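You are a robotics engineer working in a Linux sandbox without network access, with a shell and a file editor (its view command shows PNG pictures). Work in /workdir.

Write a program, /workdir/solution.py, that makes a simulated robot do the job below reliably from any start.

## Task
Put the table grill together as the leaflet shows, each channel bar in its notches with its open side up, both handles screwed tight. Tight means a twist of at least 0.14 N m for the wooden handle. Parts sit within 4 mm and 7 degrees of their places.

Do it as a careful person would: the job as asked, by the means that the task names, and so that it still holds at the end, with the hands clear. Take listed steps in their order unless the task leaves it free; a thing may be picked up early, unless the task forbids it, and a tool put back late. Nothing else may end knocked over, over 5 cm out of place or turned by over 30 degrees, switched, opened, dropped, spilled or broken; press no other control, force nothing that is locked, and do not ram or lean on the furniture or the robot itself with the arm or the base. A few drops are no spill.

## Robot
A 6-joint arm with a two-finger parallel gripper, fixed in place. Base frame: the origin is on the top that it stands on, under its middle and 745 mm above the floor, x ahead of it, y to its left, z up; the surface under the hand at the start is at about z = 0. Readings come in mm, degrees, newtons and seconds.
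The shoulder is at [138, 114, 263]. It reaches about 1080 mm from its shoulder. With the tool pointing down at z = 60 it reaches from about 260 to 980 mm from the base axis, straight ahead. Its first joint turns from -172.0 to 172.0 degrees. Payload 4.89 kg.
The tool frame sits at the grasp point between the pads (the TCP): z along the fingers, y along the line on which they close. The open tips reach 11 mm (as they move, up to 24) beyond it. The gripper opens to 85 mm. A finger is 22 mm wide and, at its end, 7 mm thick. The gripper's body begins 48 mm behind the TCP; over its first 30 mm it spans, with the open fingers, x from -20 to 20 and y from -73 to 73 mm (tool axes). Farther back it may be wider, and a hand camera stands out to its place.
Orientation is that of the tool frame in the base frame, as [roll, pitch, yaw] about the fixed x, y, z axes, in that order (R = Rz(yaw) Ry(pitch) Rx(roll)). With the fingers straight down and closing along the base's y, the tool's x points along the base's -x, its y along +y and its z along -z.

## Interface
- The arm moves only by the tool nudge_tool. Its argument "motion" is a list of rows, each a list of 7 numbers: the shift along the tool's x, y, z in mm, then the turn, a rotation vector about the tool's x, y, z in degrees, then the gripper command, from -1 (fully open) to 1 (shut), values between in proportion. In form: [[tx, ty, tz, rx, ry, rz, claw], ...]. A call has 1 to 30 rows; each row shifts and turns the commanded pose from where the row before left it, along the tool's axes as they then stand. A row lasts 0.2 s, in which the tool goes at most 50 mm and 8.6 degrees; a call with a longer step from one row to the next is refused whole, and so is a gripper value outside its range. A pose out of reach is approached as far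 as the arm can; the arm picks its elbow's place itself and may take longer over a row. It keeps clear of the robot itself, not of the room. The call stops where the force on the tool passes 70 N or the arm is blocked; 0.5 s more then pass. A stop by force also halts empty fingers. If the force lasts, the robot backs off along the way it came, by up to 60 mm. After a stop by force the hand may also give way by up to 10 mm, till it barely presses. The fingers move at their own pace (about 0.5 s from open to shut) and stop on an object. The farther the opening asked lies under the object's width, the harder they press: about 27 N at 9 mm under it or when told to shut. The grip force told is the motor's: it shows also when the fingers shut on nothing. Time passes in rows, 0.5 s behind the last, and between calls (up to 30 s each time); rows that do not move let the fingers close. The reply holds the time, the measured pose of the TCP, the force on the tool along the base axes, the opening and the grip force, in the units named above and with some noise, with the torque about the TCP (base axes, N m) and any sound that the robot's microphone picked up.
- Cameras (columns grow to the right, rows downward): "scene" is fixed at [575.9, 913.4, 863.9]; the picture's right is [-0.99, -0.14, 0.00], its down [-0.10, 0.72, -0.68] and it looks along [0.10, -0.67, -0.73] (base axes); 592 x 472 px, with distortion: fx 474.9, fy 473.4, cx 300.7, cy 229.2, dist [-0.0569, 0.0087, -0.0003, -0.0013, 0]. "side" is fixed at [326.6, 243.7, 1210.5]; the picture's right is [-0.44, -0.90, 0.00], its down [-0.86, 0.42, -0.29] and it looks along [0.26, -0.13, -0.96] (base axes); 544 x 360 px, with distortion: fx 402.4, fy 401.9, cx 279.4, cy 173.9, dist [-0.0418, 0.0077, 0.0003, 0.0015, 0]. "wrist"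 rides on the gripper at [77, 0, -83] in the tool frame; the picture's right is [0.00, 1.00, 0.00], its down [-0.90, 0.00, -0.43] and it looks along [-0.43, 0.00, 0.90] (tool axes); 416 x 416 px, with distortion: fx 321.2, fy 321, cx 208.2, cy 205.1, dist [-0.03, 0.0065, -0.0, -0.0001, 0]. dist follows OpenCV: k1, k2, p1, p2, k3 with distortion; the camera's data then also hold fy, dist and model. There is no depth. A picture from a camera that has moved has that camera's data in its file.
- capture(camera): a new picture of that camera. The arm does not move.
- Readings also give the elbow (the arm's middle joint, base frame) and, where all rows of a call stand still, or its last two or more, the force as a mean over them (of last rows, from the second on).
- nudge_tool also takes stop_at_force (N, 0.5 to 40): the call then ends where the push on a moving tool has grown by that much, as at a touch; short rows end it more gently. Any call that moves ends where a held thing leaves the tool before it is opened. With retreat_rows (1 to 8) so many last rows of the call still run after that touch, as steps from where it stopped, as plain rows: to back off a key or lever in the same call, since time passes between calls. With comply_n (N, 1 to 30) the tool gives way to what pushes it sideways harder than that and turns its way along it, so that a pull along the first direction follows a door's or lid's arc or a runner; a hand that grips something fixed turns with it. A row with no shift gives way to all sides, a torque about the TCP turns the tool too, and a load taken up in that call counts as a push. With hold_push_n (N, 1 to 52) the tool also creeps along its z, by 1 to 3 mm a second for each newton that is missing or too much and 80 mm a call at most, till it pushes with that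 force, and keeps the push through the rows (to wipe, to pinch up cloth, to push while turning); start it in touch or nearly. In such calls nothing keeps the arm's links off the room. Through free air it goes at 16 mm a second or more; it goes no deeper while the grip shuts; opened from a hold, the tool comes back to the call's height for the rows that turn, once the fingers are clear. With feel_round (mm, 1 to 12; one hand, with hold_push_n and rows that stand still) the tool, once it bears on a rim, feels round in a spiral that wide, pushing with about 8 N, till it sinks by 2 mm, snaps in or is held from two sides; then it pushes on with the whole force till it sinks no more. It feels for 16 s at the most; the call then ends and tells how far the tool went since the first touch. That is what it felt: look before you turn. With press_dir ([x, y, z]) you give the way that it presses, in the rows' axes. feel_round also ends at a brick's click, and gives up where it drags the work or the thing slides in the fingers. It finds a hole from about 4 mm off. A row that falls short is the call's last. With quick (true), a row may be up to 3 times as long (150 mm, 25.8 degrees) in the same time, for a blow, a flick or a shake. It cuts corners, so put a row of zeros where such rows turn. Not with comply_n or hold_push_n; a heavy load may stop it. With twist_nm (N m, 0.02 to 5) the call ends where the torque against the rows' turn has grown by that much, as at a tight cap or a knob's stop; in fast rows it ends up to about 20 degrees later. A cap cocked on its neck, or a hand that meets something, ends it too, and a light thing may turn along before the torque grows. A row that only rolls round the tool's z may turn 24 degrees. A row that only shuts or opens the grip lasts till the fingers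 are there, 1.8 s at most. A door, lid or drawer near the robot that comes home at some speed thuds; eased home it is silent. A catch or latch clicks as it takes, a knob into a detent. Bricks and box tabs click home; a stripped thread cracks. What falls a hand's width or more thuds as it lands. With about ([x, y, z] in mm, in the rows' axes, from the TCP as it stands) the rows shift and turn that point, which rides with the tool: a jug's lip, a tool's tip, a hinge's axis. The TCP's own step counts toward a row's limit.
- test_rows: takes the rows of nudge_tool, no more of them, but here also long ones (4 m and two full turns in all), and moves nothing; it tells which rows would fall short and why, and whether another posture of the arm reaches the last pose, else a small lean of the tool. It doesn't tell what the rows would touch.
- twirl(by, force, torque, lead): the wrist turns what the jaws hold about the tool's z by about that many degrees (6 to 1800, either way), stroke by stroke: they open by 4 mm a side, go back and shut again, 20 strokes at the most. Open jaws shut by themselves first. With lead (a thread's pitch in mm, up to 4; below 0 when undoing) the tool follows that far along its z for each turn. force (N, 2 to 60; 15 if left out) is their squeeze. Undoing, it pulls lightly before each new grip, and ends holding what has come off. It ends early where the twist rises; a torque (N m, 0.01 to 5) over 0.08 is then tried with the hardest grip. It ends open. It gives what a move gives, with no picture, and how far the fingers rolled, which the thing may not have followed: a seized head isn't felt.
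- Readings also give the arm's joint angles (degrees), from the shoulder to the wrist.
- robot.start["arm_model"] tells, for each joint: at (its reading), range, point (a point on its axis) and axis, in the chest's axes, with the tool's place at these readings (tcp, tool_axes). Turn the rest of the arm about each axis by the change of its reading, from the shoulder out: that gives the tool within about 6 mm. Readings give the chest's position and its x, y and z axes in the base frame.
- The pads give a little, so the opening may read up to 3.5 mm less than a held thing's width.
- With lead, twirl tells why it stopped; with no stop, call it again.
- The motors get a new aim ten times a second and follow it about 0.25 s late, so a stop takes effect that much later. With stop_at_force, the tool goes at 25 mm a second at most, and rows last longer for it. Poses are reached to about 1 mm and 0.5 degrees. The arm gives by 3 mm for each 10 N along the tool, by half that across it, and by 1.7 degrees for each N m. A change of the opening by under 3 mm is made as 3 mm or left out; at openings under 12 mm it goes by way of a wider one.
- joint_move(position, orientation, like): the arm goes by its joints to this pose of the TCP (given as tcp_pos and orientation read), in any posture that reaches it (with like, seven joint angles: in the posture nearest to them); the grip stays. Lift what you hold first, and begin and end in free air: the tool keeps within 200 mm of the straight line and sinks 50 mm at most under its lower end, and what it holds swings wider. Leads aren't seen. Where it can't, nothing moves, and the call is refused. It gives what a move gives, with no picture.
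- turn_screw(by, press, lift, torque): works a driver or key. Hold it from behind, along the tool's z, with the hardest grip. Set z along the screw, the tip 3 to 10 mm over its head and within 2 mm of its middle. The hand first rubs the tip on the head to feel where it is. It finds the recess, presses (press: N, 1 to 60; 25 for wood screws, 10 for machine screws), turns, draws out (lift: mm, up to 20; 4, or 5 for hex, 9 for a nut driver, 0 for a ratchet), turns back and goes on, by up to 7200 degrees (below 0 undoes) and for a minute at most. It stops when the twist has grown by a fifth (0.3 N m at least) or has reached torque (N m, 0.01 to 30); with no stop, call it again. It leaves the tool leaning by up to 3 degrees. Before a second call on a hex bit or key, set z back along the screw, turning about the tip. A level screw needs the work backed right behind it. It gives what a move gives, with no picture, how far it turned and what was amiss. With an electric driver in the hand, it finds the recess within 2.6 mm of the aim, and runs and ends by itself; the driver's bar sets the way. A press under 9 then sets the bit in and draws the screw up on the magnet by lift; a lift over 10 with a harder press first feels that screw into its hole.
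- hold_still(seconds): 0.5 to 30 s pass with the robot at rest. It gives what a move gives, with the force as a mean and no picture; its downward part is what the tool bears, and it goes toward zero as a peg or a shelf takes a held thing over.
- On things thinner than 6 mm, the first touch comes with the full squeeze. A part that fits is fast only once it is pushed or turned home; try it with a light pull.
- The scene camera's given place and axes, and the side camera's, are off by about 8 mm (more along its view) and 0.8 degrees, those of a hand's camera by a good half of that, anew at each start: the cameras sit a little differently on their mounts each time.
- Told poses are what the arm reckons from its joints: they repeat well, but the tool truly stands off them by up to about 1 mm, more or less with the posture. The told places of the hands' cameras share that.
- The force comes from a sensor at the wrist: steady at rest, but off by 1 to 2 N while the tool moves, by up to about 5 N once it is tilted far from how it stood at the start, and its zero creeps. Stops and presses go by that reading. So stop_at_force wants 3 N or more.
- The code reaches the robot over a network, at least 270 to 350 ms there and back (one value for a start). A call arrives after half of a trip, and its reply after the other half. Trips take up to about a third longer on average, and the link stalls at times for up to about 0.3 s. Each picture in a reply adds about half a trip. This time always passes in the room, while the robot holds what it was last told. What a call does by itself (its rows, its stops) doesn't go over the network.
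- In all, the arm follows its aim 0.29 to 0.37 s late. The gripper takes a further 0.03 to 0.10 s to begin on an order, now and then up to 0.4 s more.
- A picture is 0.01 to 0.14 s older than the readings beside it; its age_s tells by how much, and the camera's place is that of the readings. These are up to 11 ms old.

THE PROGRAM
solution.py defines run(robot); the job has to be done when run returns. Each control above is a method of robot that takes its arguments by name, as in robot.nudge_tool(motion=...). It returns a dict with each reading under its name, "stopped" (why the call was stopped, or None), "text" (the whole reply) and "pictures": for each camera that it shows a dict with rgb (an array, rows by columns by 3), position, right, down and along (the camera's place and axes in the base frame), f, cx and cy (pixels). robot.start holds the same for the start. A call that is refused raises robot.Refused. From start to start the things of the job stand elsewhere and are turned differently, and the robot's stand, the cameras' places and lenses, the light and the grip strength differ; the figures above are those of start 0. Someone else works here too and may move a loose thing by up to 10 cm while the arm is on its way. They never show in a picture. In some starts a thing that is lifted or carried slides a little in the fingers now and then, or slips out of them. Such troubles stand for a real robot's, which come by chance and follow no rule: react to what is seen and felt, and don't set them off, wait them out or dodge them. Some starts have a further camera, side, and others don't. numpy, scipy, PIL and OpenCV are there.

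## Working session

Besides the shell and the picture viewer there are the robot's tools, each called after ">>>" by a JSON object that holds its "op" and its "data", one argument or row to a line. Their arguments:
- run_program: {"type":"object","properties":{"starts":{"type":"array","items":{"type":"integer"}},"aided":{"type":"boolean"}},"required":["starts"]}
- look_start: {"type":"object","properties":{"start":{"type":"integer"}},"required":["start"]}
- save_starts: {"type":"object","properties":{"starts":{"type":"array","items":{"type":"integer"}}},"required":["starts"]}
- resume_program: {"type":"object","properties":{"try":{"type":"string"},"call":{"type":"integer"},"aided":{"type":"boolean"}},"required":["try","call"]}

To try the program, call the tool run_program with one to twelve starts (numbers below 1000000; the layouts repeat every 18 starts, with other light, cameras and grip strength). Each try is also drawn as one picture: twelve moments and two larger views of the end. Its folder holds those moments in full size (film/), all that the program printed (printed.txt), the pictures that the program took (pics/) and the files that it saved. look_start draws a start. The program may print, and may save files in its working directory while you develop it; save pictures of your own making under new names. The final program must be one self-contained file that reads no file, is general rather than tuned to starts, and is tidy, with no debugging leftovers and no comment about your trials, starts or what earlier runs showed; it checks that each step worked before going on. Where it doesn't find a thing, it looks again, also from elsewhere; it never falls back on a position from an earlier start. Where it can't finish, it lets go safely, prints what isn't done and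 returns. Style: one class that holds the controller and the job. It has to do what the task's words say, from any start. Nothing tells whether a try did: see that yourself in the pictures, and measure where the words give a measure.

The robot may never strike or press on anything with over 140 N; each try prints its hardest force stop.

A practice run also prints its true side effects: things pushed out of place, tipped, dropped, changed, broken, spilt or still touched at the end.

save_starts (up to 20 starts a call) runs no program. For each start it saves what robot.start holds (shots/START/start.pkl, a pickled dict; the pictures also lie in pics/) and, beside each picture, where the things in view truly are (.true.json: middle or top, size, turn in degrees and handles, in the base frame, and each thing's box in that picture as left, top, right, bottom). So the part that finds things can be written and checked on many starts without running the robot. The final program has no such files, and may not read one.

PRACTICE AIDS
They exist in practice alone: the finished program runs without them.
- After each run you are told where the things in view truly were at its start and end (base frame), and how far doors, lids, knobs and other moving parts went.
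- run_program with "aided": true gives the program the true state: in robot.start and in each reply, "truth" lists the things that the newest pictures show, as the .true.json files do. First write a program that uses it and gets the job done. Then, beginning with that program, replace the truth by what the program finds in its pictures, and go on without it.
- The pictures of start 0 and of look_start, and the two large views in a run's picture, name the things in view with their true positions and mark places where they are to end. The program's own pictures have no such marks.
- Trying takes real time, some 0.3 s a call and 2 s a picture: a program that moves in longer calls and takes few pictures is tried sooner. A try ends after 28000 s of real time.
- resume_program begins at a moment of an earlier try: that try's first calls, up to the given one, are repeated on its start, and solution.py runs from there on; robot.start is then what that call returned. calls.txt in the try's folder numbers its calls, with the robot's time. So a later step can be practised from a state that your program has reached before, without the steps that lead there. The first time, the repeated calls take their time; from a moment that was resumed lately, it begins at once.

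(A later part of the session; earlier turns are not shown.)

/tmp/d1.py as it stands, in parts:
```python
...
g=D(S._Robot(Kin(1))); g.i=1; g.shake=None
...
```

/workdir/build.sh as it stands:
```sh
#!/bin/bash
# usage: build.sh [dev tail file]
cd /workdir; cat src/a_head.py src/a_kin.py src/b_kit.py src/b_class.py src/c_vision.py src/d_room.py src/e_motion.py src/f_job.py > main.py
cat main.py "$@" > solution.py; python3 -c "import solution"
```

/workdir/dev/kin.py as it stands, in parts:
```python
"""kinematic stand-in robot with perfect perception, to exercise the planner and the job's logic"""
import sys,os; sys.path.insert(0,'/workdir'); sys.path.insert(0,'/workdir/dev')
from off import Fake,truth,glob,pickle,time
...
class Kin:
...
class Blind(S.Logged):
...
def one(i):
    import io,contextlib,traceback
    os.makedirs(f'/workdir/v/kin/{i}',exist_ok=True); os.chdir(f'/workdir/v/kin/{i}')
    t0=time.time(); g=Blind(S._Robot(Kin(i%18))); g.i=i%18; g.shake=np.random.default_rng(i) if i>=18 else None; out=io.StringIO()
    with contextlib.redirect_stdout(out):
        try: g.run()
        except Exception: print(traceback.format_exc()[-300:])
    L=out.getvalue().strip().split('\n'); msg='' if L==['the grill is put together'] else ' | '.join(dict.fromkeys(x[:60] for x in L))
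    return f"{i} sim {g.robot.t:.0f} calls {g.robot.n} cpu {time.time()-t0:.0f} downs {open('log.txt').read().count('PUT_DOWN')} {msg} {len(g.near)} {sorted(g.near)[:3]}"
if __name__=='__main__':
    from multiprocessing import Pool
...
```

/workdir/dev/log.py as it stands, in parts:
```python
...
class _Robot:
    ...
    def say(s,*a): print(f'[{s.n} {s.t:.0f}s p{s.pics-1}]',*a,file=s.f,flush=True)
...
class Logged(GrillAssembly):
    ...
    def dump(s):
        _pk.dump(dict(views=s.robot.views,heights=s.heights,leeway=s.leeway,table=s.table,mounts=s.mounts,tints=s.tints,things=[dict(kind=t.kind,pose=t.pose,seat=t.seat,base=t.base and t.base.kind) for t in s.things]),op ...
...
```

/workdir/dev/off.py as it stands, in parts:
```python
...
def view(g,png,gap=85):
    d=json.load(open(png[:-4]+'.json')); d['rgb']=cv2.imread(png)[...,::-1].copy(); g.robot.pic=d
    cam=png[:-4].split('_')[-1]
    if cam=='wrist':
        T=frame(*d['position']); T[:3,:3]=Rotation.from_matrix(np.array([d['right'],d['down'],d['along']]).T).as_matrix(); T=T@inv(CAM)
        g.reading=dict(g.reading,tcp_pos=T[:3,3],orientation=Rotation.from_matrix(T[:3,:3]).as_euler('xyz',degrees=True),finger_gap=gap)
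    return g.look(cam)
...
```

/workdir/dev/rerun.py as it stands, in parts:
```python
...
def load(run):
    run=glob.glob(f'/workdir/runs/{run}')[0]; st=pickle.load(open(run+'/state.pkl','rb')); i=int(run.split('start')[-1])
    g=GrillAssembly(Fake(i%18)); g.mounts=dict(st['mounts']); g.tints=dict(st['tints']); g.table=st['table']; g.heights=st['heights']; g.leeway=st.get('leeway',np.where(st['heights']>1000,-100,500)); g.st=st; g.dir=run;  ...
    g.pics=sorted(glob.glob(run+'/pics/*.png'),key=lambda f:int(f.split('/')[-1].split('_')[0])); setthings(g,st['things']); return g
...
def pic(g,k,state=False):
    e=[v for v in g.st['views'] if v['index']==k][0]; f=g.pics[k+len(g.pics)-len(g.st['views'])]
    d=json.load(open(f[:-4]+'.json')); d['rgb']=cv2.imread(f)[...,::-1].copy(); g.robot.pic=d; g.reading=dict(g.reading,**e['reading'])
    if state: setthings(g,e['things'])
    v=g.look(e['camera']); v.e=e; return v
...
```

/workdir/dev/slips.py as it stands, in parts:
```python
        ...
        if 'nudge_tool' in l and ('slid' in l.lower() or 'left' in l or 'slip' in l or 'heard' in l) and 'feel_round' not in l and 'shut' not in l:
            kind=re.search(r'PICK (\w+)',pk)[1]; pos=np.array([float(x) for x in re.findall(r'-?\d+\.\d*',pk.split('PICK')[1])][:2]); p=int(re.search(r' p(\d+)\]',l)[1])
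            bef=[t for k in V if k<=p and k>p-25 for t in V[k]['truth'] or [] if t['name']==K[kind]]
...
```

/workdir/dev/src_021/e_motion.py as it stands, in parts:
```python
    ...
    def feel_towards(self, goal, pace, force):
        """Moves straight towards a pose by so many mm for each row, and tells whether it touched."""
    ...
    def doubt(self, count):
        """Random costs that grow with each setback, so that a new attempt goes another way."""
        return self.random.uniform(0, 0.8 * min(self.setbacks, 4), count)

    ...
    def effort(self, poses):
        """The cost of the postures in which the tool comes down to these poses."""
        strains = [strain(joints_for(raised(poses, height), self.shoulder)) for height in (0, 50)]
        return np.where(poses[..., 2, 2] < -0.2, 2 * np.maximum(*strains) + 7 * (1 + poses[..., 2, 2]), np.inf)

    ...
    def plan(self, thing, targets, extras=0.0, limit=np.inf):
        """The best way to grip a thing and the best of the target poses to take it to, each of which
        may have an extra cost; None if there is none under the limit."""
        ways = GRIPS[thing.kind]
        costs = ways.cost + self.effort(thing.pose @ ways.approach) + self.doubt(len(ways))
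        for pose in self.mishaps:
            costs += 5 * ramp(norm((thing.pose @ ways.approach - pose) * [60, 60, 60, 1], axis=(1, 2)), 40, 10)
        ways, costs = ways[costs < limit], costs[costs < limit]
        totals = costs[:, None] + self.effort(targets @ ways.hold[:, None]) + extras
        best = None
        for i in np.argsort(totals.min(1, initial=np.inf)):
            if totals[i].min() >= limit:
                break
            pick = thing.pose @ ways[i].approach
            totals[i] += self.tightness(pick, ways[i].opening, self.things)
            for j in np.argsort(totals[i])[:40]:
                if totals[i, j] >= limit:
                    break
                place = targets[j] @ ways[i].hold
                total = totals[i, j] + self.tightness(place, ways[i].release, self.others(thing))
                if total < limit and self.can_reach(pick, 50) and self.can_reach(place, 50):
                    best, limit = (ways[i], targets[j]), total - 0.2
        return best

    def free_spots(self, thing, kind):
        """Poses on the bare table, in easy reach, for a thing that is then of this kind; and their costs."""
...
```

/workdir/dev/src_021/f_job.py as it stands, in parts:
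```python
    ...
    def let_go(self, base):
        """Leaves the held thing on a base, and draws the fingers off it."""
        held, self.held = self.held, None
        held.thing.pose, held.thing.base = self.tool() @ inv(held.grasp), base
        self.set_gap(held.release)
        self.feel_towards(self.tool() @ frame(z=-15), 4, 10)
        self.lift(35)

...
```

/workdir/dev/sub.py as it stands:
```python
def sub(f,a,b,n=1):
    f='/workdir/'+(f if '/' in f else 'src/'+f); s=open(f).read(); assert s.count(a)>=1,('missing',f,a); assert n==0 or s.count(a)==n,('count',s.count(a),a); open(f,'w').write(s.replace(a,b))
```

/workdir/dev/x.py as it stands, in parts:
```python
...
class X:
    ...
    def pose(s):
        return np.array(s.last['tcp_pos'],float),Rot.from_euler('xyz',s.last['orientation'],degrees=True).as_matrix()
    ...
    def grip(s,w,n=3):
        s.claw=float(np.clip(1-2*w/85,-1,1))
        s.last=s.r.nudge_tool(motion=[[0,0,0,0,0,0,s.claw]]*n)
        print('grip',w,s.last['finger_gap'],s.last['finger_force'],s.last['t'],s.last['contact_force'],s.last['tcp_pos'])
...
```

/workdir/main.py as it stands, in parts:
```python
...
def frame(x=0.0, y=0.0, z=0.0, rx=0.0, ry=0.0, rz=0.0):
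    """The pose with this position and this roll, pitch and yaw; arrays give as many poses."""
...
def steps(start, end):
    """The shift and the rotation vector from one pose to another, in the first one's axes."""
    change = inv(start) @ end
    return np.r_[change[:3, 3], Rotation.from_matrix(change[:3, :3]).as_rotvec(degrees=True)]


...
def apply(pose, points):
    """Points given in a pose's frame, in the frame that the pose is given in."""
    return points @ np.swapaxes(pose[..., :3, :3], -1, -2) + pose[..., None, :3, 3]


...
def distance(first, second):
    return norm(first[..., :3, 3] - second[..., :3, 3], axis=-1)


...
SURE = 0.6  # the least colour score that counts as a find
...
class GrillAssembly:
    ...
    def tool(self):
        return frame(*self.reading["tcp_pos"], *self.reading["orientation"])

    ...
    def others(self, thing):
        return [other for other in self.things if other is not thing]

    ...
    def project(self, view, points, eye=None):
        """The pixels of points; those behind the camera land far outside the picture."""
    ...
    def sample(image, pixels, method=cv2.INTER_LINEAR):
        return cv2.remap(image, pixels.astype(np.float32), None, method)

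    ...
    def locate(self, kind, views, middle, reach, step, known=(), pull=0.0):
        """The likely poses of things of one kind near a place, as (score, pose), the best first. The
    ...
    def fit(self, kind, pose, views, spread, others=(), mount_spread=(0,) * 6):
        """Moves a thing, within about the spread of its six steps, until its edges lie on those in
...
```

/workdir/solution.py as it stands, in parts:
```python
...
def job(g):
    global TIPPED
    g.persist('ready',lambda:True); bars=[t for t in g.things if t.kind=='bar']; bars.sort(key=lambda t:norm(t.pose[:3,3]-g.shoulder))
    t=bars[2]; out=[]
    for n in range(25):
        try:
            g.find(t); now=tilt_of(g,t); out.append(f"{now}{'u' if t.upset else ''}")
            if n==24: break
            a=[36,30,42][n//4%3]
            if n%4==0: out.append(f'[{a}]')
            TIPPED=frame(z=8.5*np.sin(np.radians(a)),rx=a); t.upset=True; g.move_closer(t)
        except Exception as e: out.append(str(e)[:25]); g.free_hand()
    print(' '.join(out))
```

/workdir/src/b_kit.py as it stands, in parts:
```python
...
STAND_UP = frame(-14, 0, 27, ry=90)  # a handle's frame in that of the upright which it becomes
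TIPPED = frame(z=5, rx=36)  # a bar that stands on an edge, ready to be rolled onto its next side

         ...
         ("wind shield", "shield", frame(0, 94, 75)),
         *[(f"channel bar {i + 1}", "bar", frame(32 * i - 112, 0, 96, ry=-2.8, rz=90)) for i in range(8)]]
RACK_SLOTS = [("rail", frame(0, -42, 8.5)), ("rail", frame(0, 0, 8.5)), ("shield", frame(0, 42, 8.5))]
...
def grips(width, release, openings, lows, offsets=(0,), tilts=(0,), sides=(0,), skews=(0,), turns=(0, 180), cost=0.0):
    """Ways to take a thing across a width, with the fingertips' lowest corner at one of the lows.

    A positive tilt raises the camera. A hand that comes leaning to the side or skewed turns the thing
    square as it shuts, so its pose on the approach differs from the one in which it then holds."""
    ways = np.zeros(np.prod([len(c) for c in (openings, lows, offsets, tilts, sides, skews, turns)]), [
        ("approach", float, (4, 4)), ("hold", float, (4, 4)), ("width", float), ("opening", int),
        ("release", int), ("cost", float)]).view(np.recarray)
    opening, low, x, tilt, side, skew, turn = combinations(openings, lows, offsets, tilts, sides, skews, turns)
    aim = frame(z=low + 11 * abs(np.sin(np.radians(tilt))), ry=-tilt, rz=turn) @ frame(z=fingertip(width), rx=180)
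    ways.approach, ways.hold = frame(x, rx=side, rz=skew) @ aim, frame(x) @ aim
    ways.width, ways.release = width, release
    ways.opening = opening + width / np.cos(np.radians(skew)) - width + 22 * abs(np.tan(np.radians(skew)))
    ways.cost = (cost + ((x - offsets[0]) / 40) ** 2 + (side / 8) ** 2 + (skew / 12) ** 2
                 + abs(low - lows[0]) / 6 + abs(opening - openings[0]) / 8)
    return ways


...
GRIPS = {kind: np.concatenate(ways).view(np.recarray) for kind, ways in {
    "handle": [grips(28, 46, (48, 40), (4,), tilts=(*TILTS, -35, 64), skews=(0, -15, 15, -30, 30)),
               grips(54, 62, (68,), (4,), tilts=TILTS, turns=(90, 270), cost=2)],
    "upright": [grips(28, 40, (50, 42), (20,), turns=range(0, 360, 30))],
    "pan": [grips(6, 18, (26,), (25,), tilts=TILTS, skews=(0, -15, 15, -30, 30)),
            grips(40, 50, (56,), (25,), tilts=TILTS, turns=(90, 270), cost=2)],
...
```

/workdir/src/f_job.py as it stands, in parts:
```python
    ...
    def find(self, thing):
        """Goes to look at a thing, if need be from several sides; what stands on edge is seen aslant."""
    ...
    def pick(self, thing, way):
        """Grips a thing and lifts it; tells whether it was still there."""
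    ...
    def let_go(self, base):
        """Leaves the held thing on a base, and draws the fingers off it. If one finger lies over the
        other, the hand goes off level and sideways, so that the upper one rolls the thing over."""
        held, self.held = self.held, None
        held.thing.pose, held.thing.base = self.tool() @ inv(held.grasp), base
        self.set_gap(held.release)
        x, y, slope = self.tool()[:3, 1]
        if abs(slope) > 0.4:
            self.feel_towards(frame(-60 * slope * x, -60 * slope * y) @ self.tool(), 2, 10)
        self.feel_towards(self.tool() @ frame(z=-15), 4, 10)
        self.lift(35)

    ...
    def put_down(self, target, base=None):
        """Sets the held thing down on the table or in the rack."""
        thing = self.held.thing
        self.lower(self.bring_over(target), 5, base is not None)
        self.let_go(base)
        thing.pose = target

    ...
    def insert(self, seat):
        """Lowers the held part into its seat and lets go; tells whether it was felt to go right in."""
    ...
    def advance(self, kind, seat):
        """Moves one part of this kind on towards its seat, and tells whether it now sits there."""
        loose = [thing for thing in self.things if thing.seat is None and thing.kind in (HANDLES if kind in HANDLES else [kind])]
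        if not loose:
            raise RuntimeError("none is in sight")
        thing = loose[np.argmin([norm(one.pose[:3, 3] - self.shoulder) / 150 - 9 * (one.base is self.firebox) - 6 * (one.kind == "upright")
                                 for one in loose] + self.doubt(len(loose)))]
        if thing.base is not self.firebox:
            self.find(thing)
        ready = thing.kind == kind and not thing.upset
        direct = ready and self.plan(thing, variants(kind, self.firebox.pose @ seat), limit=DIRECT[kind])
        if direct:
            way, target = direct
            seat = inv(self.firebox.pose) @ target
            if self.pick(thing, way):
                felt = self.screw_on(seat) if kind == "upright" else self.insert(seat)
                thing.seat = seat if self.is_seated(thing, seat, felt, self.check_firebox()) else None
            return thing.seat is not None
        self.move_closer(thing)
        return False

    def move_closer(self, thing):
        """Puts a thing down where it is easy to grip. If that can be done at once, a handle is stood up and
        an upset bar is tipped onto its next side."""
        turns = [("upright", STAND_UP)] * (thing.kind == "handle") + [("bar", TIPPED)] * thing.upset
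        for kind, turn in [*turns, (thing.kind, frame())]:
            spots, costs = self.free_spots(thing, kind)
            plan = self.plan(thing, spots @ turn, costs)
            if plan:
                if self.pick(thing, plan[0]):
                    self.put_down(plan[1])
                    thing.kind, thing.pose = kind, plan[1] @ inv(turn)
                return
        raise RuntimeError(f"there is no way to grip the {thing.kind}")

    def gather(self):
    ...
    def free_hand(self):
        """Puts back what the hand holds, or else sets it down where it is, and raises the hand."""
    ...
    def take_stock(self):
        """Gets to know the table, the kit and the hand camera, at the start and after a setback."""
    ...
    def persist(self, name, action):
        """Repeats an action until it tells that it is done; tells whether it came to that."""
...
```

```bash
cd /workdir && cat > /tmp/e2.py <<'EOF'
import sys; sys.path.insert(0,'/workdir/dev')
from sub import sub
sub('b_kit.py','''TIPPED = frame(z=5, rx=36)  # a bar that stands on an edge, ready to be rolled onto its next side''',
'''ON_END = frame(8, 0, 85, ry=-90) @ frame(rz=np.array([0, 180]))  # a bar's frame when it stands on either end
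NEXT_SIDE = frame(0, 8, 8, rx=90)  # the frame that a bar gets once it lies on its next side''')
sub('f_job.py','''        """Leaves the held thing on a base, and draws the fingers off it. If one finger lies over the
        other, the hand goes off level and sideways, so that the upper one rolls the thing over."""
''','''        """Leaves the held thing on a base, and draws the fingers off it."""
''')
sub('f_job.py','''        x, y, slope = self.tool()[:3, 1]
        if abs(slope) > 0.4:
            self.feel_towards(frame(-60 * slope * x, -60 * slope * y) @ self.tool(), 2, 10)
''','')
sub('f_job.py','''    def move_closer(self, thing):
        """Puts a thing down where it is easy to grip. If that can be done at once, a handle is stood up and
        an upset bar is tipped onto its next side."""
        turns = [("upright", STAND_UP)] * (thing.kind == "handle") + [("bar", TIPPED)] * thing.upset
        for kind, turn in [*turns, (thing.kind, frame())]:
            spots, costs = self.free_spots(thing, kind)
            plan = self.plan(thing, spots @ turn, costs)
            if plan:
                if self.pick(thing, plan[0]):
                    self.put_down(plan[1])
                    thing.kind, thing.pose = kind, plan[1] @ inv(turn)
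                return
        raise RuntimeError(f"there is no way to grip the {thing.kind}")
''','''    def carry(self, thing, plan):
        """Carries out a plan that ends on the table; tells whether the thing was still there."""
        if plan is None:
            raise RuntimeError(f"there is no way to grip the {thing.kind}")
        found = self.pick(thing, plan[0])
        if found:
            self.put_down(plan[1])
        return found

    def move_closer(self, thing):
        """Puts a thing down where it is easy to grip."""
        return self.carry(thing, self.plan(thing, *self.free_spots(thing, thing.kind)))

    def stand_up(self, handle):
        """Stands a handle on its brass end, or at least brings it to where that can be done."""
        spots, costs = self.free_spots(handle, "upright")
        plan = self.plan(handle, spots @ STAND_UP, costs)
        if plan is None:
            self.move_closer(handle)
        elif self.carry(handle, plan):
            handle.kind, handle.pose = "upright", handle.pose @ inv(STAND_UP)

    def turn_over(self, bar):
        """Lays a bar on its next side: it is stood on end, and taken up again by its other two sides."""
        spots, costs = self.free_spots(bar, "bar")
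        stands = (spots[:, None] @ ON_END).reshape(-1, 4, 4)
        regrips = (stands @ NEXT_SIDE)[:, None] @ GRIPS["bar"].hold[GRIPS["bar"].cost == 0]
        plan = self.plan(bar, stands, np.repeat(costs, 2) + self.effort(regrips).min(1))
        if plan is not None:
            if not self.carry(bar, plan):
                return
            bar.pose = bar.pose @ NEXT_SIDE
        if not self.move_closer(bar):
            raise RuntimeError("the bar is not where it was")
''')
sub('f_job.py','''        self.move_closer(thing)
        return False

    def carry''','''        (self.turn_over if thing.upset else self.stand_up if thing.kind == "handle" else self.move_closer)(thing)
        return False

    def carry''')
sub('b_kit.py','''("release", int), ("cost", float)]).view(np.recarray)''','''("release", int), ("low", float), ("cost", float)]).view(np.recarray)''')
sub('b_kit.py','''    ways.width, ways.release = width, release
''','''    ways.width, ways.release, ways.low = width, release, low
''')
sub('e_motion.py','''        costs = ways.cost + self.effort(thing.pose @ ways.approach) + self.doubt(len(ways))
''','''        costs = ways.cost + thing.upset * ways.low + self.effort(thing.pose @ ways.approach) + self.doubt(len(ways))
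''')
EOF
python3 /tmp/e2.py
cat > dev/j_tip.py <<'EOF'

def tilt_of(g,t):
    T=g.robot.truth; T=T['things'] if isinstance(T,dict) else T; c=[u for u in T if u['name']=='channel bar' and norm(np.subtract(u['centre'][:2],t.pose[:2,3]))<25]
    return c[0]['tilt'] if c else '?'
def job(g):
    g.persist('ready',lambda:True); bars=[t for t in g.things if t.kind=='bar']; bars.sort(key=lambda t:norm(t.pose[:3,3]-g.shoulder))
    out=[]; P=bars[2].pose
    for n in range(13):
        try:
            if g.lost: g.free_hand(); g.take_stock(); g.lost=False
            t=min([t for t in g.things if t.kind=='bar'],key=lambda t:distance(t.pose,P))
            g.find(t); now=tilt_of(g,t); out.append(f"{now}{'u' if t.upset else ''}")
            if n==12: break
            t.upset=True; g.turn_over(t); P=t.pose
        except Exception as e: out.append(str(e)[:25]); g.lost=True; P=t.pose; g.robot.say(_tb.format_exc())
    print(' '.join(out))
EOF
./build.sh dev/log.py
cat > dev/kin_turn.py <<'EOF'
from kin import *
def one(i):
    import io,contextlib,traceback
    os.makedirs(f'/workdir/v/kin/{i}',exist_ok=True); os.chdir(f'/workdir/v/kin/{i}')
    t0=time.time(); g=Blind(S._Robot(Kin(i%18))); g.i=i%18; g.shake=np.random.default_rng(i) if i>=18 else None; out=[]
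    g.take_stock(); g.lost=False
    bars=[t for t in g.things if t.kind=='bar']; R=np.random.default_rng(i)
    for t in [bars[k] for k in R.choice(8,3,replace=False)]:
        t.upset=True; n0=open('log.txt').read().count('PUT_DOWN')
        try: g.find(t); g.turn_over(t); out.append(open('log.txt').read().count('PUT_DOWN')-n0)
        except Exception as e: out.append(str(e)[:30]); g.robot.say(traceback.format_exc()); break
    return f"{i} sim {g.robot.t:.0f} cpu {time.time()-t0:.0f} {out} {len(g.near)} {sorted(g.near)[:3]}"
if __name__=='__main__':
    from multiprocessing import Pool
    ids=[j for a in sys.argv[1:] for j in (range(int(a.split('-')[0]),int(a.split('-')[1])+1) if '-' in a else [int(a)])]
    with Pool(2) as p:
        for r in p.imap(one,ids): print(r,flush=True)
EOF
OMP_NUM_THREADS=1 timeout 560 python3 dev/kin_turn.py 0-17; grep -h "plan" v/kin/[0-3]/log.txt | cut -c1-200 | sed -E 's/  +/ /g'
```

```text
0 sim 327 cpu 8 [2, 2, 2] 0 []
1 sim 319 cpu 7 [2, 2, 2] 0 []
2 sim 331 cpu 9 [2, 2, 2] 0 []
3 sim 320 cpu 6 [2, 2, 2] 0 []
4 sim 326 cpu 4 [2, 2, 2] 0 []
5 sim 320 cpu 13 [2, 2, 2] 0 []
6 sim 335 cpu 12 [2, 2, 2] 0 []
7 sim 322 cpu 9 [2, 2, 2] 0 []
8 sim 325 cpu 5 [2, 2, 2] 0 []
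9 sim 344 cpu 5 [2, 2, 2] 0 []
10 sim 336 cpu 9 [2, 2, 2] 0 []
11 sim 364 cpu 30 [2, 2, 2] 9 [(21, 'limb2', 'mid', 303), (21, 'limb3', 'beg', 331), (21, 'limb3', 'beg', 333)]
12 sim 335 cpu 3 [2, 2, 2] 0 []
13 sim 334 cpu 7 [2, 2, 2] 0 []
14 sim 333 cpu 4 [2, 2, 2] 0 []
15 sim 336 cpu 17 [2, 2, 2] 0 []
16 sim 340 cpu 5 [2, 2, 2] 0 []
17 sim 325 cpu 7 [2, 2, 2] 0 []
[76 87s p17] plan bar 84 cost 0.8 x 15 z 30 tilt 38 mis [-0. -0. -0.] open 32 q [-17. 52. 100. 180. 62. 137.] [-27. 44. 119. 198. 48. -44.] 0.7s
[93 121s p18] plan bar 42 cost 4.7 x 89 z 26 tilt 58 mis [-10.2 0. 6.4] open 37 q [ -17. 50. 56. 75. 77. -137.] [ -5. 69. 48. 65. 119. -20.] 3.0s
[118 168s p20] plan bar 52 cost 2.1 x -8 z 30 tilt -30 mis [ 6. -0. 10.4] open 37 q [ -4. 80. 30. 137. 75. -28.] [ 48. 59. 99. 207. 130. -151.] 1.4s
[135 205s p21] plan bar 26 cost 0.8 x 17 z 29 tilt 45 mis [ 0. 0. -0.] open 32 q [ 20. 44. 104. 166. 48. -63.] [ 45. 57. 98. 190. 120. -145.] 0.1s
[160 251s p23] plan bar 16 cost 0.8 x -12 z 30 tilt -30 mis [ 0. -0. -0.] open 32 q [ 10. 65. 65. 158. 81. -16.] [ 43. 42. 92. 75. 104. -8.] 0.1s
[178 289s p24] plan bar 8 cost 0.8 x -17 z 29 tilt 45 mis [0. 0. 0.] open 32 q [ 12. 21. 126. 110. 62. -147.] [ 42. 40. 105. 101. 103. -13.] 0.0s
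[73 84s p17] plan bar 480 cost 1.1 x 32 z 30 tilt 30 mis [-0. 0. -0.] open 32 q [-59. 67. 58. 141. 65. 126.] [ -1. 53. 98. 194. 138. 40.] 1.9s
[91 119s p18] plan bar 240 cost 0.8 x 17 z 29 tilt 45 mis [ 0. 0. -0.] open 32 q [-31. 43. 109. 178. 52. -52.] [-26. 70. 42. 72. 67. 26.] 0.5s
[116 164s p20] plan bar 312 cost 0.8 x -12 z 30 tilt -30 mis [ 0. -0. -0.] open 32 q [-40. 62. 70. 160. 77. -24.] [-11. 51. 75. 66. 99. -5.] 1.0s
[134 200s p21] plan bar 156 cost 0.8 x -17 z 29 tilt 45 mis [0. 0. 0.] open 32 q [ -37. 26. 119. 114. 56. -137.] [-12. 47. 89. 92. 98. -8.] 0.3s
[158 246s p23] plan bar 160 cost 0.8 x -17 z 29 tilt 45 mis [0. 0. 0.] open 32 q [-57. 57. 71. 95. 122. -39.] [-13. 45. 107. 186. 121. 38.] 1.0s
[176 281s p24] plan bar 80 cost 0.8 x -17 z 29 tilt 45 mis [0. 0. 0.] open 32 q [-13. 64. 43. 71. 119. 146.] [-32. 68. 46. 72. 71. 21.] 0.1s
[72 82s p17] plan bar 312 cost 0.8 x -15 z 30 tilt 38 mis [ 0. -0. -0.] open 32 q [-38. 55. 97. 187. 74. 159.] [ -43. 50. 82. 116. 40. -110.] 1.8s
[90 120s p18] plan bar 156 cost 0.8 x -17 z 29 tilt 45 mis [0. 0. 0.] open 32 q [-24. 46. 108. 199. 94. 4.] [-12. 64. 60. 107. 132. -65.] 0.5s
[115 165s p20] plan bar 444 cost 0.8 x -17 z 29 tilt 45 mis [0. 0. 0.] open 32 q [-43. 44. 105. 132. 48. 65.] [-25. 39. 134. 215. 73. -18.] 3.3s
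[132 202s p21] plan bar 222 cost 0.8 x -19 z 28 tilt 52 mis [0. 0. 0.] open 32 q [ -1. 37. 105. 142. 128. 89.] [-12. 66. 51. 66. 100. -8.] 0.4s
[157 248s p23] plan bar 88 cost 0.8 x 17 z 29 tilt 45 mis [ 0. 0. -0.] open 32 q [-57. 58. 95. 186. 59. 142.] [-17. 42. 106. 165. 132. 66.] 0.5s
[177 292s p24] plan bar 44 cost 0.8 x 17 z 29 tilt 45 mis [ 0. 0. -0.] open 32 q [-47. 39. 126. 199. 59. -37.] [-45. 48. 96. 130. 47. 69.] 0.1s
[73 83s p17] plan bar 292 cost 0.8 x 17 z 29 tilt 45 mis [ 0. 0. -0.] open 32 q [-35. 67. 61. 133. 45. 97.] [-15. 44. 115. 203. 80. -11.] 1.5s
[90 117s p18] plan bar 146 cost 0.8 x 17 z 29 tilt 45 mis [ 0. 0. -0.] open 32 q [ -25. 49. 76. 102. 50. -124.] [-9. 74. 31. 61. 96. -6.] 0.4s
[114 161s p20] plan bar 112 cost 0.8 x 19 z 28 tilt 52 mis [0. 0. 0.] open 32 q [-50. 76. 32. 65. 58. 30.] [ -1. 30. 118. 149. 128. 89.] 0.9s
[132 197s p21] plan bar 56 cost 0.8 x 19 z 28 tilt 52 mis [0. 0. 0.] open 32 q [-29. 30. 145. 210. 73. -23.] [-39. 42. 107. 111. 52. 37.] 0.1s
[158 245s p23] plan bar 36 cost 0.8 x -15 z 30 tilt 38 mis [ 0. -0. -0.] open 32 q [-47. 65. 66. 155. 59. 130.] [-26. 48. 116. 216. 93. 2.] 0.2s
[175 279s p24] plan bar 18 cost 0.8 x -17 z 29 tilt 45 mis [0. 0. 0.] open 32 q [-12. 53. 70. 106. 132. 114.] [-30. 39. 108. 106. 111. -22.] 0.1s
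```

```bash
cd /workdir && ./build.sh dev/log.py dev/j_tip.py
```

```text
(no output)
```

>>> {"op": "run_program", "data": {
  "starts": [2,3,5,16,8],
  "aided": true
}}

```text
start 2: the program ran to its end; ended at 1159 s after 574 calls; force stops 0; side effects: none; picture: runs/026_start2/film.png
truly, at the start (base frame, mm): table grill firebox middle [400.0, -330.0, 51.0], turned -180.0 degrees; ember pan middle [-77.0, -440.0, 21.0], turned 170.0 degrees; grease gutter middle [402.0, -57.0, 9.0], turned -92.0 degrees; notched rail middle [167.0, -413.0, 26.0], turned -92.0 degrees; notched rail middle [125.0, -411.0, 26.0], turned -92.0 degrees; wind shield middle [83.0, -409.0, 49.0], turned -92.0 degrees; channel bar middle [662.0, -128.0, 8.0], turned -24.0 degrees; channel bar middle [785.0, -309.0, 8.0], turned -102.0 degrees; channel bar middle [543.0, -537.0, 8.0], turned 92.0 degrees; channel bar middle [703.0, -383.0, 8.0], turned -98.0 degrees; channel bar middle [754.0, -435.0, 8.0], turned -90.0 degrees; channel bar middle [695.0, -486.0, 8.0], turned 80.0 degrees; channel bar middle [666.0, -701.0, 8.0], turned 78.0 degrees; channel bar middle [783.0, -583.0, 8.0], turned -96.0 degrees; wooden handle middle [505.0, -152.0, 14.0], turned -130.0 degrees; wooden handle middle [377.0, -497.0, 14.0], turned 146.0 degrees
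truly, at the end (base frame, mm): table grill firebox middle [400.0, -330.0, 51.0], turned -180.0 degrees; ember pan middle [-77.0, -440.0, 21.0], turned 170.0 degrees; grease gutter middle [402.0, -57.0, 9.0], turned -92.0 degrees; notched rail middle [167.0, -413.0, 26.0], turned -92.0 degrees; notched rail middle [125.0, -411.0, 26.0], turned -92.0 degrees; wind shield middle [83.0, -409.0, 49.0], turned -92.0 degrees; channel bar middle [662.0, -128.0, 8.0], turned -24.0 degrees; channel bar middle [785.0, -309.0, 8.0], turned -102.0 degrees; channel bar middle [543.0, -537.0, 8.0], turned 92.0 degrees; channel bar middle [780.0, -121.0, 8.0], turned 150.0 degrees; channel bar middle [754.0, -435.0, 8.0], turned -90.0 degrees; channel bar middle [695.0, -486.0, 8.0], turned 80.0 degrees; channel bar middle [666.0, -701.0, 8.0], turned 78.0 degrees; channel bar middle [783.0, -583.0, 8.0], turned -96.0 degrees; wooden handle middle [505.0, -152.0, 14.0], turned -130.0 degrees; wooden handle middle [377.0, -497.0, 14.0], turned 146.0 degrees
0 90u 180u 90u 0 90u ?u 90u 0 90u 180u 90u 0

start 3: the program ran to its end; ended at 1189 s after 588 calls; force stops 0; side effects: none; picture: runs/026_start3/film.png
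truly, at the start (base frame, mm): table grill firebox middle [487.0, -324.0, 51.0], turned 178.0 degrees; ember pan middle [-6.0, -400.0, 21.0], turned 165.0 degrees; grease gutter middle [362.0, -49.0, 9.0], turned 171.0 degrees; notched rail middle [242.0, -390.0, 26.0], turned -87.0 degrees; notched rail middle [200.0, -392.0, 26.0], turned -87.0 degrees; wind shield middle [159.0, -394.0, 49.0], turned -87.0 degrees; channel bar middle [915.0, -203.0, 8.0], turned 140.0 degrees; channel bar middle [724.0, -363.0, 8.0], turned 177.0 degrees; channel bar middle [836.0, -340.0, 8.0], turned -83.0 degrees; channel bar middle [861.0, -394.0, 8.0], turned -83.0 degrees; channel bar middle [845.0, -448.0, 8.0], turned -81.0 degrees; channel bar middle [554.0, -529.0, 8.0], turned 135.0 degrees; channel bar middle [780.0, -643.0, 8.0], turned 99.0 degrees; channel bar middle [866.0, -540.0, 8.0], turned 96.0 degrees; wooden handle middle [740.0, -116.0, 14.0], turned 177.0 degrees; wooden handle middle [381.0, -531.0, 14.0], turned 22.0 degrees
truly, at the end (base frame, mm): table grill firebox middle [487.0, -324.0, 51.0], turned 178.0 degrees; ember pan middle [-6.0, -400.0, 21.0], turned 165.0 degrees; grease gutter middle [362.0, -49.0, 9.0], turned 171.0 degrees; notched rail middle [242.0, -390.0, 26.0], turned -87.0 degrees; notched rail middle [200.0, -392.0, 26.0], turned -87.0 degrees; wind shield middle [159.0, -394.0, 49.0], turned -87.0 degrees; channel bar middle [915.0, -203.0, 8.0], turned 140.0 degrees; channel bar middle [724.0, -363.0, 8.0], turned 177.0 degrees; channel bar middle [700.0, 0.0, 8.0], turned 90.0 degrees; channel bar middle [861.0, -394.0, 8.0], turned -83.0 degrees; channel bar middle [845.0, -448.0, 8.0], turned -81.0 degrees; channel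 bar middle [554.0, -529.0, 8.0], turned 135.0 degrees; channel bar middle [780.0, -643.0, 8.0], turned 99.0 degrees; channel bar middle [866.0, -540.0, 8.0], turned 96.0 degrees; wooden handle middle [740.0, -116.0, 14.0], turned 177.0 degrees; wooden handle middle [381.0, -531.0, 14.0], turned 22.0 degrees
0 90u ?u 90u 0 90u ?u 90u 0 90u ?u 90u 0

start 5: the program ran to its end; ended at 1187 s after 588 calls; force stops 0; side effects: none; picture: runs/026_start5/film.png
truly, at the start (base frame, mm): table grill firebox middle [350.0, -510.0, 51.0], turned -85.0 degrees; ember pan middle [301.0, -919.0, 21.0], turned 0.0 degrees; grease gutter middle [59.0, -437.0, 9.0], turned -55.0 degrees; notched rail middle [395.0, -746.0, 26.0], turned 0.0 degrees; notched rail middle [395.0, -788.0, 26.0], turned 0.0 degrees; wind shield middle [395.0, -830.0, 49.0], turned 0.0 degrees; channel bar middle [295.0, -181.0, 8.0], turned 6.0 degrees; channel bar middle [421.0, -163.0, 8.0], turned 19.0 degrees; channel bar middle [232.0, -115.0, 8.0], turned -167.0 degrees; channel bar middle [474.0, -280.0, 8.0], turned -92.0 degrees; channel bar middle [338.0, -189.0, 8.0], turned -179.0 degrees; channel bar middle [485.0, -155.0, 8.0], turned 0.0 degrees; channel bar middle [643.0, -113.0, 8.0], turned -99.0 degrees; channel bar middle [660.0, -308.0, 8.0], turned -176.0 degrees; wooden handle middle [156.0, -251.0, 14.0], turned -41.0 degrees; wooden handle middle [99.0, -838.0, 14.0], turned -144.0 degrees
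truly, at the end (base frame, mm): table grill firebox middle [350.0, -510.0, 51.0], turned -85.0 degrees; ember pan middle [301.0, -919.0, 21.0], turned 0.0 degrees; grease gutter middle [59.0, -437.0, 9.0], turned -55.0 degrees; notched rail middle [395.0, -746.0, 26.0], turned 0.0 degrees; notched rail middle [395.0, -788.0, 26.0], turned 0.0 degrees; wind shield middle [395.0, -830.0, 49.0], turned 0.0 degrees; channel bar middle [295.0, -181.0, 8.0], turned 6.0 degrees; channel bar middle [421.0, -163.0, 8.0], turned 19.0 degrees; channel bar middle [232.0, -115.0, 8.0], turned -167.0 degrees; channel bar middle [474.0, -280.0, 8.0], turned -92.0 degrees; channel bar middle [540.0, -440.0, 8.0], turned 180.0 degrees; channel bar middle [485.0, -155.0, 8.0], turned 0.0 degrees; channel bar middle [643.0, -113.0, 8.0], turned -99.0 degrees; channel bar middle [660.0, -308.0, 8.0], turned -176.0 degrees; wooden handle middle [156.0, -251.0, 14.0], turned -41.0 degrees; wooden handle middle [99.0, -838.0, 14.0], turned -144.0 degrees
0 90u 180u 90u 0 90u ?u 90u 0 90u ?u 90u 0

start 16: the program ran to its end; ended at 1167 s after 552 calls; force stops 0; side effects: none; picture: runs/026_start16/film.png
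truly, at the start (base frame, mm): table grill firebox middle [513.0, 45.0, 51.0], turned -135.0 degrees; ember pan middle [248.0, -338.0, 21.0], turned -20.0 degrees; grease gutter middle [293.0, 229.0, 9.0], turned 38.0 degrees; notched rail middle [384.0, -159.0, 26.0], turned -40.0 degrees; notched rail middle [357.0, -191.0, 26.0], turned -40.0 degrees; wind shield middle [330.0, -223.0, 49.0], turned -40.0 degrees; channel bar middle [736.0, 256.0, 8.0], turned -170.0 degrees; channel bar middle [684.0, 18.0, 8.0], turned -48.0 degrees; channel bar middle [577.0, 443.0, 8.0], turned -45.0 degrees; channel bar middle [928.0, 73.0, 8.0], turned 115.0 degrees; channel bar middle [791.0, -84.0, 8.0], turned 107.0 degrees; channel bar middle [876.0, 138.0, 8.0], turned -57.0 degrees; channel bar middle [918.0, 273.0, 8.0], turned -37.0 degrees; channel bar middle [737.0, 4.0, 8.0], turned 130.0 degrees; wooden handle middle [854.0, 360.0, 14.0], turned -64.0 degrees; wooden handle middle [385.0, 177.0, 14.0], turned 142.0 degrees
truly, at the end (base frame, mm): table grill firebox middle [513.0, 45.0, 51.0], turned -135.0 degrees; ember pan middle [248.0, -338.0, 21.0], turned -20.0 degrees; grease gutter middle [293.0, 229.0, 9.0], turned 38.0 degrees; notched rail middle [384.0, -159.0, 26.0], turned -40.0 degrees; notched rail middle [357.0, -191.0, 26.0], turned -40.0 degrees; wind shield middle [330.0, -223.0, 49.0], turned -40.0 degrees; channel bar middle [736.0, 256.0, 8.0], turned -170.0 degrees; channel bar middle [684.0, 18.0, 8.0], turned -48.0 degrees; channel bar middle [540.0, 440.0, 9.0], turned 150.0 degrees; channel bar middle [928.0, 73.0, 8.0], turned 115.0 degrees; channel bar middle [791.0, -84.0, 8.0], turned 107.0 degrees; channel bar middle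 [876.0, 138.0, 8.0], turned -57.0 degrees; channel bar middle [918.0, 273.0, 8.0], turned -37.0 degrees; channel bar middle [737.0, 4.0, 8.0], turned 130.0 degrees; wooden handle middle [854.0, 360.0, 14.0], turned -64.0 degrees; wooden handle middle [385.0, 177.0, 14.0], turned 142.0 degrees
0 90u 90u ?u 90u 0 90u 180u 90u 0 90u ?u 90u

start 8: the program ran to its end; ended at 1341 s after 796 calls; force stops 0; side effects: none; picture: runs/026_start8/film.png
truly, at the start (base frame, mm): table grill firebox middle [602.0, 90.0, 51.0], turned -134.0 degrees; ember pan middle [249.0, -208.0, 21.0], turned -45.0 degrees; grease gutter middle [293.0, 129.0, 9.0], turned -107.0 degrees; notched rail middle [456.0, -89.0, 26.0], turned -46.0 degrees; notched rail middle [426.0, -118.0, 26.0], turned -46.0 degrees; wind shield middle [396.0, -148.0, 49.0], turned -46.0 degrees; channel bar middle [794.0, 529.0, 8.0], turned 106.0 degrees; channel bar middle [520.0, 290.0, 8.0], turned 143.0 degrees; channel bar middle [873.0, 379.0, 8.0], turned -44.0 degrees; channel bar middle [805.0, 416.0, 8.0], turned -43.0 degrees; channel bar middle [908.0, 244.0, 8.0], turned -54.0 degrees; channel bar middle [720.0, -10.0, 8.0], turned -38.0 degrees; channel bar middle [921.0, 128.0, 8.0], turned 133.0 degrees; channel bar middle [948.0, 52.0, 8.0], turned -51.0 degrees; wooden handle middle [594.0, 450.0, 14.0], turned -131.0 degrees; wooden handle middle [439.0, 379.0, 14.0], turned 138.0 degrees
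truly, at the end (base frame, mm): 
0 it slipped out of the fin 0 it slipped out of the fin 0 the fingers met something 0 it slipped out of the fin 90u 0 it slipped out of the fin 0 90u ?u 90u 0 90u ?u
```

```bash
cd /workdir; grep -E "plan|shut|!!|lowered|->" runs/026_start8/log.txt | sed -E 's/  +/ /g' | cut -c1-170 | head -70
```

```text
[74 114s p17] plan bar 100 cost 0.8 x -15 z 30 tilt 38 mis [ 0. -0. -0.] open 32 q [ 14. 59. 83. 176. 70. 153.] [ 26. 47. 117. 211. 64. -22.] 0.4s
[80 126s p18] shut 16.9 31.4 [-0.3, -0.4, 1.4]
[81 128s p18] !! pick RuntimeError('it slipped out of the fingers')
 if not self.carry(bar, plan):
 found = self.pick(thing, plan[0])
[154 222s p35] plan bar 96 cost 0.8 x -15 z 30 tilt 38 mis [ 0. -0. -0.] open 32 q [ 14. 59. 84. 176. 70. 153.] [ 31. 48. 112. 209. 67. -19.] 0.4s
[161 243s p36] shut 16.9 32.1 [-1.5, -0.9, 0.1]
[164 248s p36] !! put_down RuntimeError('it slipped out of the fingers')
 if not self.carry(bar, plan):
 self.put_down(plan[1])
[237 343s p53] plan bar 96 cost 0.8 x -15 z 30 tilt 38 mis [ 0. -0. -0.] open 32 q [ 14. 60. 83. 176. 70. 153.] [ 31. 48. 112. 209. 67. -19.] 0.4s
[243 362s p54] !! pick RuntimeError('the fingers met something')
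 if not self.carry(bar, plan):
 found = self.pick(thing, plan[0])
[316 457s p71] plan bar 96 cost 0.8 x -17 z 29 tilt 45 mis [0. 0. 0.] open 32 q [ 9. 58. 94. 191. 64. 151.] [ 32. 45. 111. 197. 70. -21.] 0.5s
[324 479s p72] shut 16.9 31.7 [-1.8, -0.1, 0.6]
[331 501s p72] lowered bar [-1.1 -0.3 0. -0.1 0.1 -0.1]
[336 507s p72] plan bar 48 cost 0.8 x -17 z 29 tilt 45 mis [0. 0. 0.] open 32 q [ 54. 51. 82. 139. 135. 81.] [37. 73. 35. 63. 85. 5.] 0.1s
[344 524s p73] shut 15.8 31.7 [0.1, 0.0, 1.4]
[348 535s p73] !! put_down RuntimeError('it slipped out of the fingers')
 return self.carry(thing, self.plan(thing, *self.free_spots(thing, thing.kind)))
 self.put_down(plan[1])
[419 628s p90] -> UPSET ERR [-0.2 -0.6 -1. ] -1.0 tilt 90
[421 628s p90] plan bar 100 cost 0.8 x 17 z 29 tilt 45 mis [ 0. 0. -0.] open 32 q [36. 73. 35. 63. 86. 4.] [ 42. 43. 118. 206. 98. 8.] 0.5s
[427 643s p91] shut 15.8 32.3 [-0.1, 1.1, -0.5]
[434 663s p91] lowered bar [ 0. 0.5 0.2 0.2 -0. 0.1]
[439 669s p91] plan bar 50 cost 0.8 x 17 z 29 tilt 45 mis [ 0. 0. -0.] open 32 q [ 21. 40. 99. 131. 46. -102.] [37. 73. 35. 63. 85. 5.] 0.1s
[447 687s p92] shut 17.3 31.5 [-1.7, -0.6, -0.6]
[454 707s p92] lowered bar [ 0.9 0.1 -1.1 -0. -0. 0.1]
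[464 718s p93] plan bar 100 cost 0.8 x 17 z 29 tilt 45 mis [ 0. 0. -0.] open 32 q [37. 73. 35. 63. 85. 5.] [ 42. 43. 118. 206. 98. 8.] 0.6s
[470 730s p94] shut 16.9 31.9 [-0.9, -0.2, -0.2]
[471 732s p94] !! pick RuntimeError('it slipped out of the fingers')
 if not self.carry(bar, plan):
 found = self.pick(thing, plan[0])
[544 826s p111] plan bar 100 cost 0.8 x 17 z 29 tilt 45 mis [ 0. 0. -0.] open 32 q [37. 73. 35. 63. 86. 4.] [ 42. 43. 118. 206. 98. 8.] 0.6s
[550 841s p112] shut 16.9 31.7 [-0.2, -0.1, -0.6]
[557 860s p112] lowered bar [-0.2 0.1 0.3 -0. 0.3 -0.1]
[562 866s p112] plan bar 50 cost 0.8 x 17 z 29 tilt 45 mis [ 0. 0. -0.] open 32 q [ 21. 40. 99. 131. 46. -102.] [37. 73. 35. 63. 85. 5.] 0.1s
[570 884s p113] shut 15.8 31.9 [-1.5, -1.0, -1.0]
[576 902s p113] lowered bar [ 0.1 -0.3 0.9 0.2 0.1 -0.2]
[584 913s p114] -> UPSET ERR [ 0. 0.1 -1. ] 0.0 tilt 90
[586 913s p114] plan bar 100 cost 0.8 x 17 z 29 tilt 45 mis [ 0. 0. -0.] open 32 q [37. 73. 35. 63. 85. 5.] [ 42. 43. 118. 206. 98. 8.] 0.6s
[592 925s p115] shut 15.8 31.7 [0.1, -0.7, 0.9]
[599 945s p115] lowered bar [ 0.2 0.1 -0.3 -0.1 -0.2 -0.1]
[604 951s p115] plan bar 50 cost 0.8 x 17 z 29 tilt 45 mis [ 0. 0. -0.] open 32 q [ 21. 40. 99. 131. 46. -102.] [37. 73. 35. 63. 85. 5.] 0.1s
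[612 968s p116] shut 16.9 31.4 [-1.0, -0.7, 0.3]
[619 989s p116] lowered bar [ 0.9 0.2 0.3 -0.1 0.3 0.4]
[627 1000s p117] -> UPSET 
[629 1000s p117] plan bar 100 cost 0.8 x 17 z 29 tilt 45 mis [ 0. 0. -0.] open 32 q [37. 73. 35. 63. 85. 5.] [ 42. 43. 118. 206. 98. 8.] 0.6s
[635 1012s p118] shut 16.9 32.0 [-0.3, -1.5, -0.7]
[642 1032s p118] lowered bar [-0.3 -0.1 -0.1 0.1 -0.4 -0. ]
[647 1038s p118] plan bar 50 cost 0.8 x 17 z 29 tilt 45 mis [ 0. 0. -0.] open 32 q [ 21. 40. 99. 131. 46. -102.] [37. 73. 35. 63. 85. 5.] 0.1s
[655 1055s p119] shut 15.8 32.0 [-0.7, -0.7, -0.3]
[661 1073s p119] lowered bar [ 0.3 0.3 0.5 -0.1 0.1 -0.3]
[669 1084s p120] -> UPSET ERR [-0.8 0.6 -1. ] 0.0 tilt 90
[671 1084s p120] plan bar 100 cost 0.8 x 17 z 29 tilt 45 mis [ 0. 0. -0.] open 32 q [37. 73. 35. 63. 85. 5.] [ 42. 43. 118. 206. 98. 8.] 0.6s
[677 1096s p121] shut 15.8 31.8 [-0.6, -0.5, -1.1]
[684 1116s p121] lowered bar [ 0. 0.5 0.1 0.1 -0. -0.1]
[689 1122s p121] plan bar 50 cost 0.8 x 17 z 29 tilt 45 mis [ 0. 0. -0.] open 32 q [ 21. 40. 99. 131. 46. -102.] [37. 73. 35. 63. 85. 5.] 0.1s
[697 1140s p122] shut 17.3 32.0 [-1.3, -0.9, 0.2]
[704 1160s p122] lowered bar [ 0.4 -0.2 1.4 0.1 0.1 -0.1]
[714 1171s p123] plan bar 100 cost 0.8 x 17 z 29 tilt 45 mis [ 0. 0. -0.] open 32 q [36. 72. 35. 63. 85. 5.] [ 42. 43. 118. 206. 98. 8.] 0.7s
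[720 1183s p124] shut 16.9 31.9 [-0.4, -0.3, -0.8]
[727 1203s p124] lowered bar [-0.9 -1. -0.7 0.1 -0.3 -0.1]
[732 1209s p124] plan bar 50 cost 0.8 x 17 z 29 tilt 45 mis [ 0. 0. -0.] open 32 q [ 21. 40. 99. 131. 46. -102.] [37. 73. 35. 63. 85. 5.] 0.1s
[740 1227s p125] shut 15.8 32.0 [-1.1, -1.2, 0.0]
[746 1245s p125] lowered bar [-0.2 -0.2 -0.8 -0.1 0.2 0. ]
[754 1256s p126] -> UPSET ERR [-0.7 -1.2 -1. ] 0.0 tilt 90
[756 1256s p126] plan bar 100 cost 0.8 x 17 z 29 tilt 45 mis [ 0. 0. -0.] open 32 q [36. 72. 36. 63. 85. 5.] [ 42. 43. 118. 206. 98. 8.] 0.6s
[762 1268s p127] shut 15.8 31.5 [0.2, -0.8, -0.6]
```

```bash
cd /workdir && ./build.sh && cat > dev/t14.py <<'EOF'
from rerun import *
import re
def contrast(g,pose,view):
    x, y = np.meshgrid(np.arange(-75, 75), np.arange(-16, 16.1, 0.5))
    pixels = g.project(view, apply(pose, np.dstack([x, y, np.full(x.shape, 16)])))
    profiles = g.sample(view.shades, pixels, cv2.INTER_CUBIC)[..., 0].reshape(len(y), 10, -1).mean(-1)
    seen = g.sample(view.clear, pixels, cv2.INTER_NEAREST).reshape(len(y), 10, -1).all((0, 2))
    rims = cv2.dilate(cv2.morphologyEx(profiles, cv2.MORPH_TOPHAT, np.ones((11, 1))), np.ones((3, 1)))
    m=np.minimum(rims[:-31], rims[31:]); off=(y[:-31,0]+y[31:,0])/2
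    if not seen.any(): return [np.nan]*4
    return [np.median(m[abs(off)<=r].max(0)[seen]) for r in (9,4,3)]+[off[np.median(m[:,seen],axis=1).argmax()]]
def one(run):
    g=load(run); out=[]
    L=open(g.dir+'/log.txt').read().split('\n')
    ks=[int(re.search(r'p(\d+)\]',l)[1]) for l in L if 'locate bar' in l and ('ERR' in l)]
    for k in ks:
        v=pic(g,k,True); g.mounts=dict(v.e['mounts']); g.tints=dict(v.e['tints']); v=pic(g,k,True)
        c=[t for t in g.things if t.kind=='bar' and t.base is None]
        t=min(c,key=lambda t:norm(g.project(v,t.pose[None,:3,3])[0]-[208,180]))
        f=g.locate('bar',[v],t.pose[:3,3],125,2.5,g.others(t),0.001)
        if not f or f[0][0]<SURE: continue
        P=f[0][1]; T=v.e['truth']; T=T['things'] if isinstance(T,dict) else T
        u=[u for u in T if u['name']=='channel bar' and norm(np.subtract(u['centre'][:2],P[:2,3]))<25]
        tilt=u[0]['tilt'] if u else 180
        p,q=g.fit('bar',P,[v],[3,3,0,0,0,2],g.others(t))
        out.append((run,k,tilt,*np.round(contrast(g,P,v),2),round(steps(P,p)[1],1),round(q,2)))
    return out
if __name__=='__main__':
    from multiprocessing import Pool
    runs=[r.split('/')[-1] for p in ('021','022','023','024','025','026') for r in sorted(glob.glob(f'/workdir/runs/{p}_*'))]
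    with Pool(2) as p: R=sum(p.map(one,runs,1),[])
    pickle.dump(R,open('/workdir/dev/upset.pkl','wb'))
EOF
cd dev && OMP_NUM_THREADS=1 timeout 570 python3 t14.py; python3 - <<'EOF'
import pickle,numpy as np
R=pickle.load(open('/workdir/dev/upset.pkl','rb'))
np.set_printoptions(suppress=True,precision=2,linewidth=200)
for name,lo,hi in(('up',0,10),('45',11,70),('side',71,110),('down',111,181)):
    A=np.array([r[3:] for r in R if lo<=r[2]<=hi],float); A[:,3:5]=abs(A[:,3:5])
    print(name,len(A)); print(np.nanpercentile(A,[0,2,50,98,100],axis=0).T)
for r in R:
    if 11<=r[2]<=70: print(r[:3],np.array(r[3:],float))
EOF
```

```text
up 273
[[0.14 0.31 0.57 0.78 0.81]
 [0.14 0.31 0.57 0.78 0.81]
 [0.14 0.31 0.57 0.78 0.81]
 [0.25 0.25 0.75 1.75 2.25]
 [0.   0.   0.6  1.56 2.3 ]
 [0.35 0.4  0.62 0.73 0.74]]
45 14
[[0.01 0.01 0.24 0.41 0.41]
 [0.   0.   0.01 0.03 0.03]
 [0.   0.   0.01 0.02 0.02]
 [0.25 0.51 8.   8.25 8.25]
 [2.   3.12 7.35 9.05 9.1 ]
 [0.37 0.38 0.43 0.53 0.54]]
side 100
[[0.   0.   0.   0.01 0.01]
 [0.   0.   0.   0.   0.  ]
 [0.   0.   0.   0.   0.  ]
 [5.75 5.75 5.75 8.25 8.25]
 [0.   0.1  0.9  3.   3.2 ]
 [0.25 0.27 0.39 0.49 0.51]]
down 47
[[0.   0.   0.   0.01 0.01]
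 [0.   0.   0.   0.   0.  ]
 [0.   0.   0.   0.   0.  ]
 [5.75 5.75 5.75 8.25 8.25]
 [0.1  0.19 1.2  2.72 2.9 ]
 [0.29 0.3  0.34 0.48 0.48]]
('021_start8', 167, 45) [ 0.36  0.01  0.01 -8.25 -7.4   0.37]
('023_start5', 31, 45) [ 0.01  0.01  0.01 -3.75 -6.7   0.39]
('024_start16', 23, 45) [ 0.09  0.01  0.01 -8.25 -8.9   0.44]
('024_start16', 29, 45) [ 0.01  0.01  0.01 -5.75  2.    0.43]
('024_start16', 43, 45) [ 0.18  0.01  0.01 -8.25 -8.2   0.43]
('024_start3', 27, 45) [ 0.41  0.03  0.02 -8.25 -9.1   0.51]
('024_start3', 31, 45) [0.4  0.01 0.01 8.25 7.6  0.5 ]
('024_start3', 45, 45) [ 0.31  0.    0.   -8.25 -6.3   0.43]
('024_start3', 61, 45) [ 0.01  0.01  0.01  0.25 -6.6   0.45]
('024_start3', 73, 45) [ 0.4   0.02  0.02 -8.25 -8.2   0.49]
('024_start3', 75, 45) [ 0.41  0.02  0.02 -7.25 -6.7   0.54]
('024_start3', 103, 45) [ 0.36  0.01  0.01 -7.75 -6.7   0.43]
('024_start5', 29, 45) [ 0.03  0.01  0.01  5.75 -7.5   0.43]
('025_start3', 61, 45) [ 0.01  0.01  0.01 -1.25 -7.3   0.43]
```

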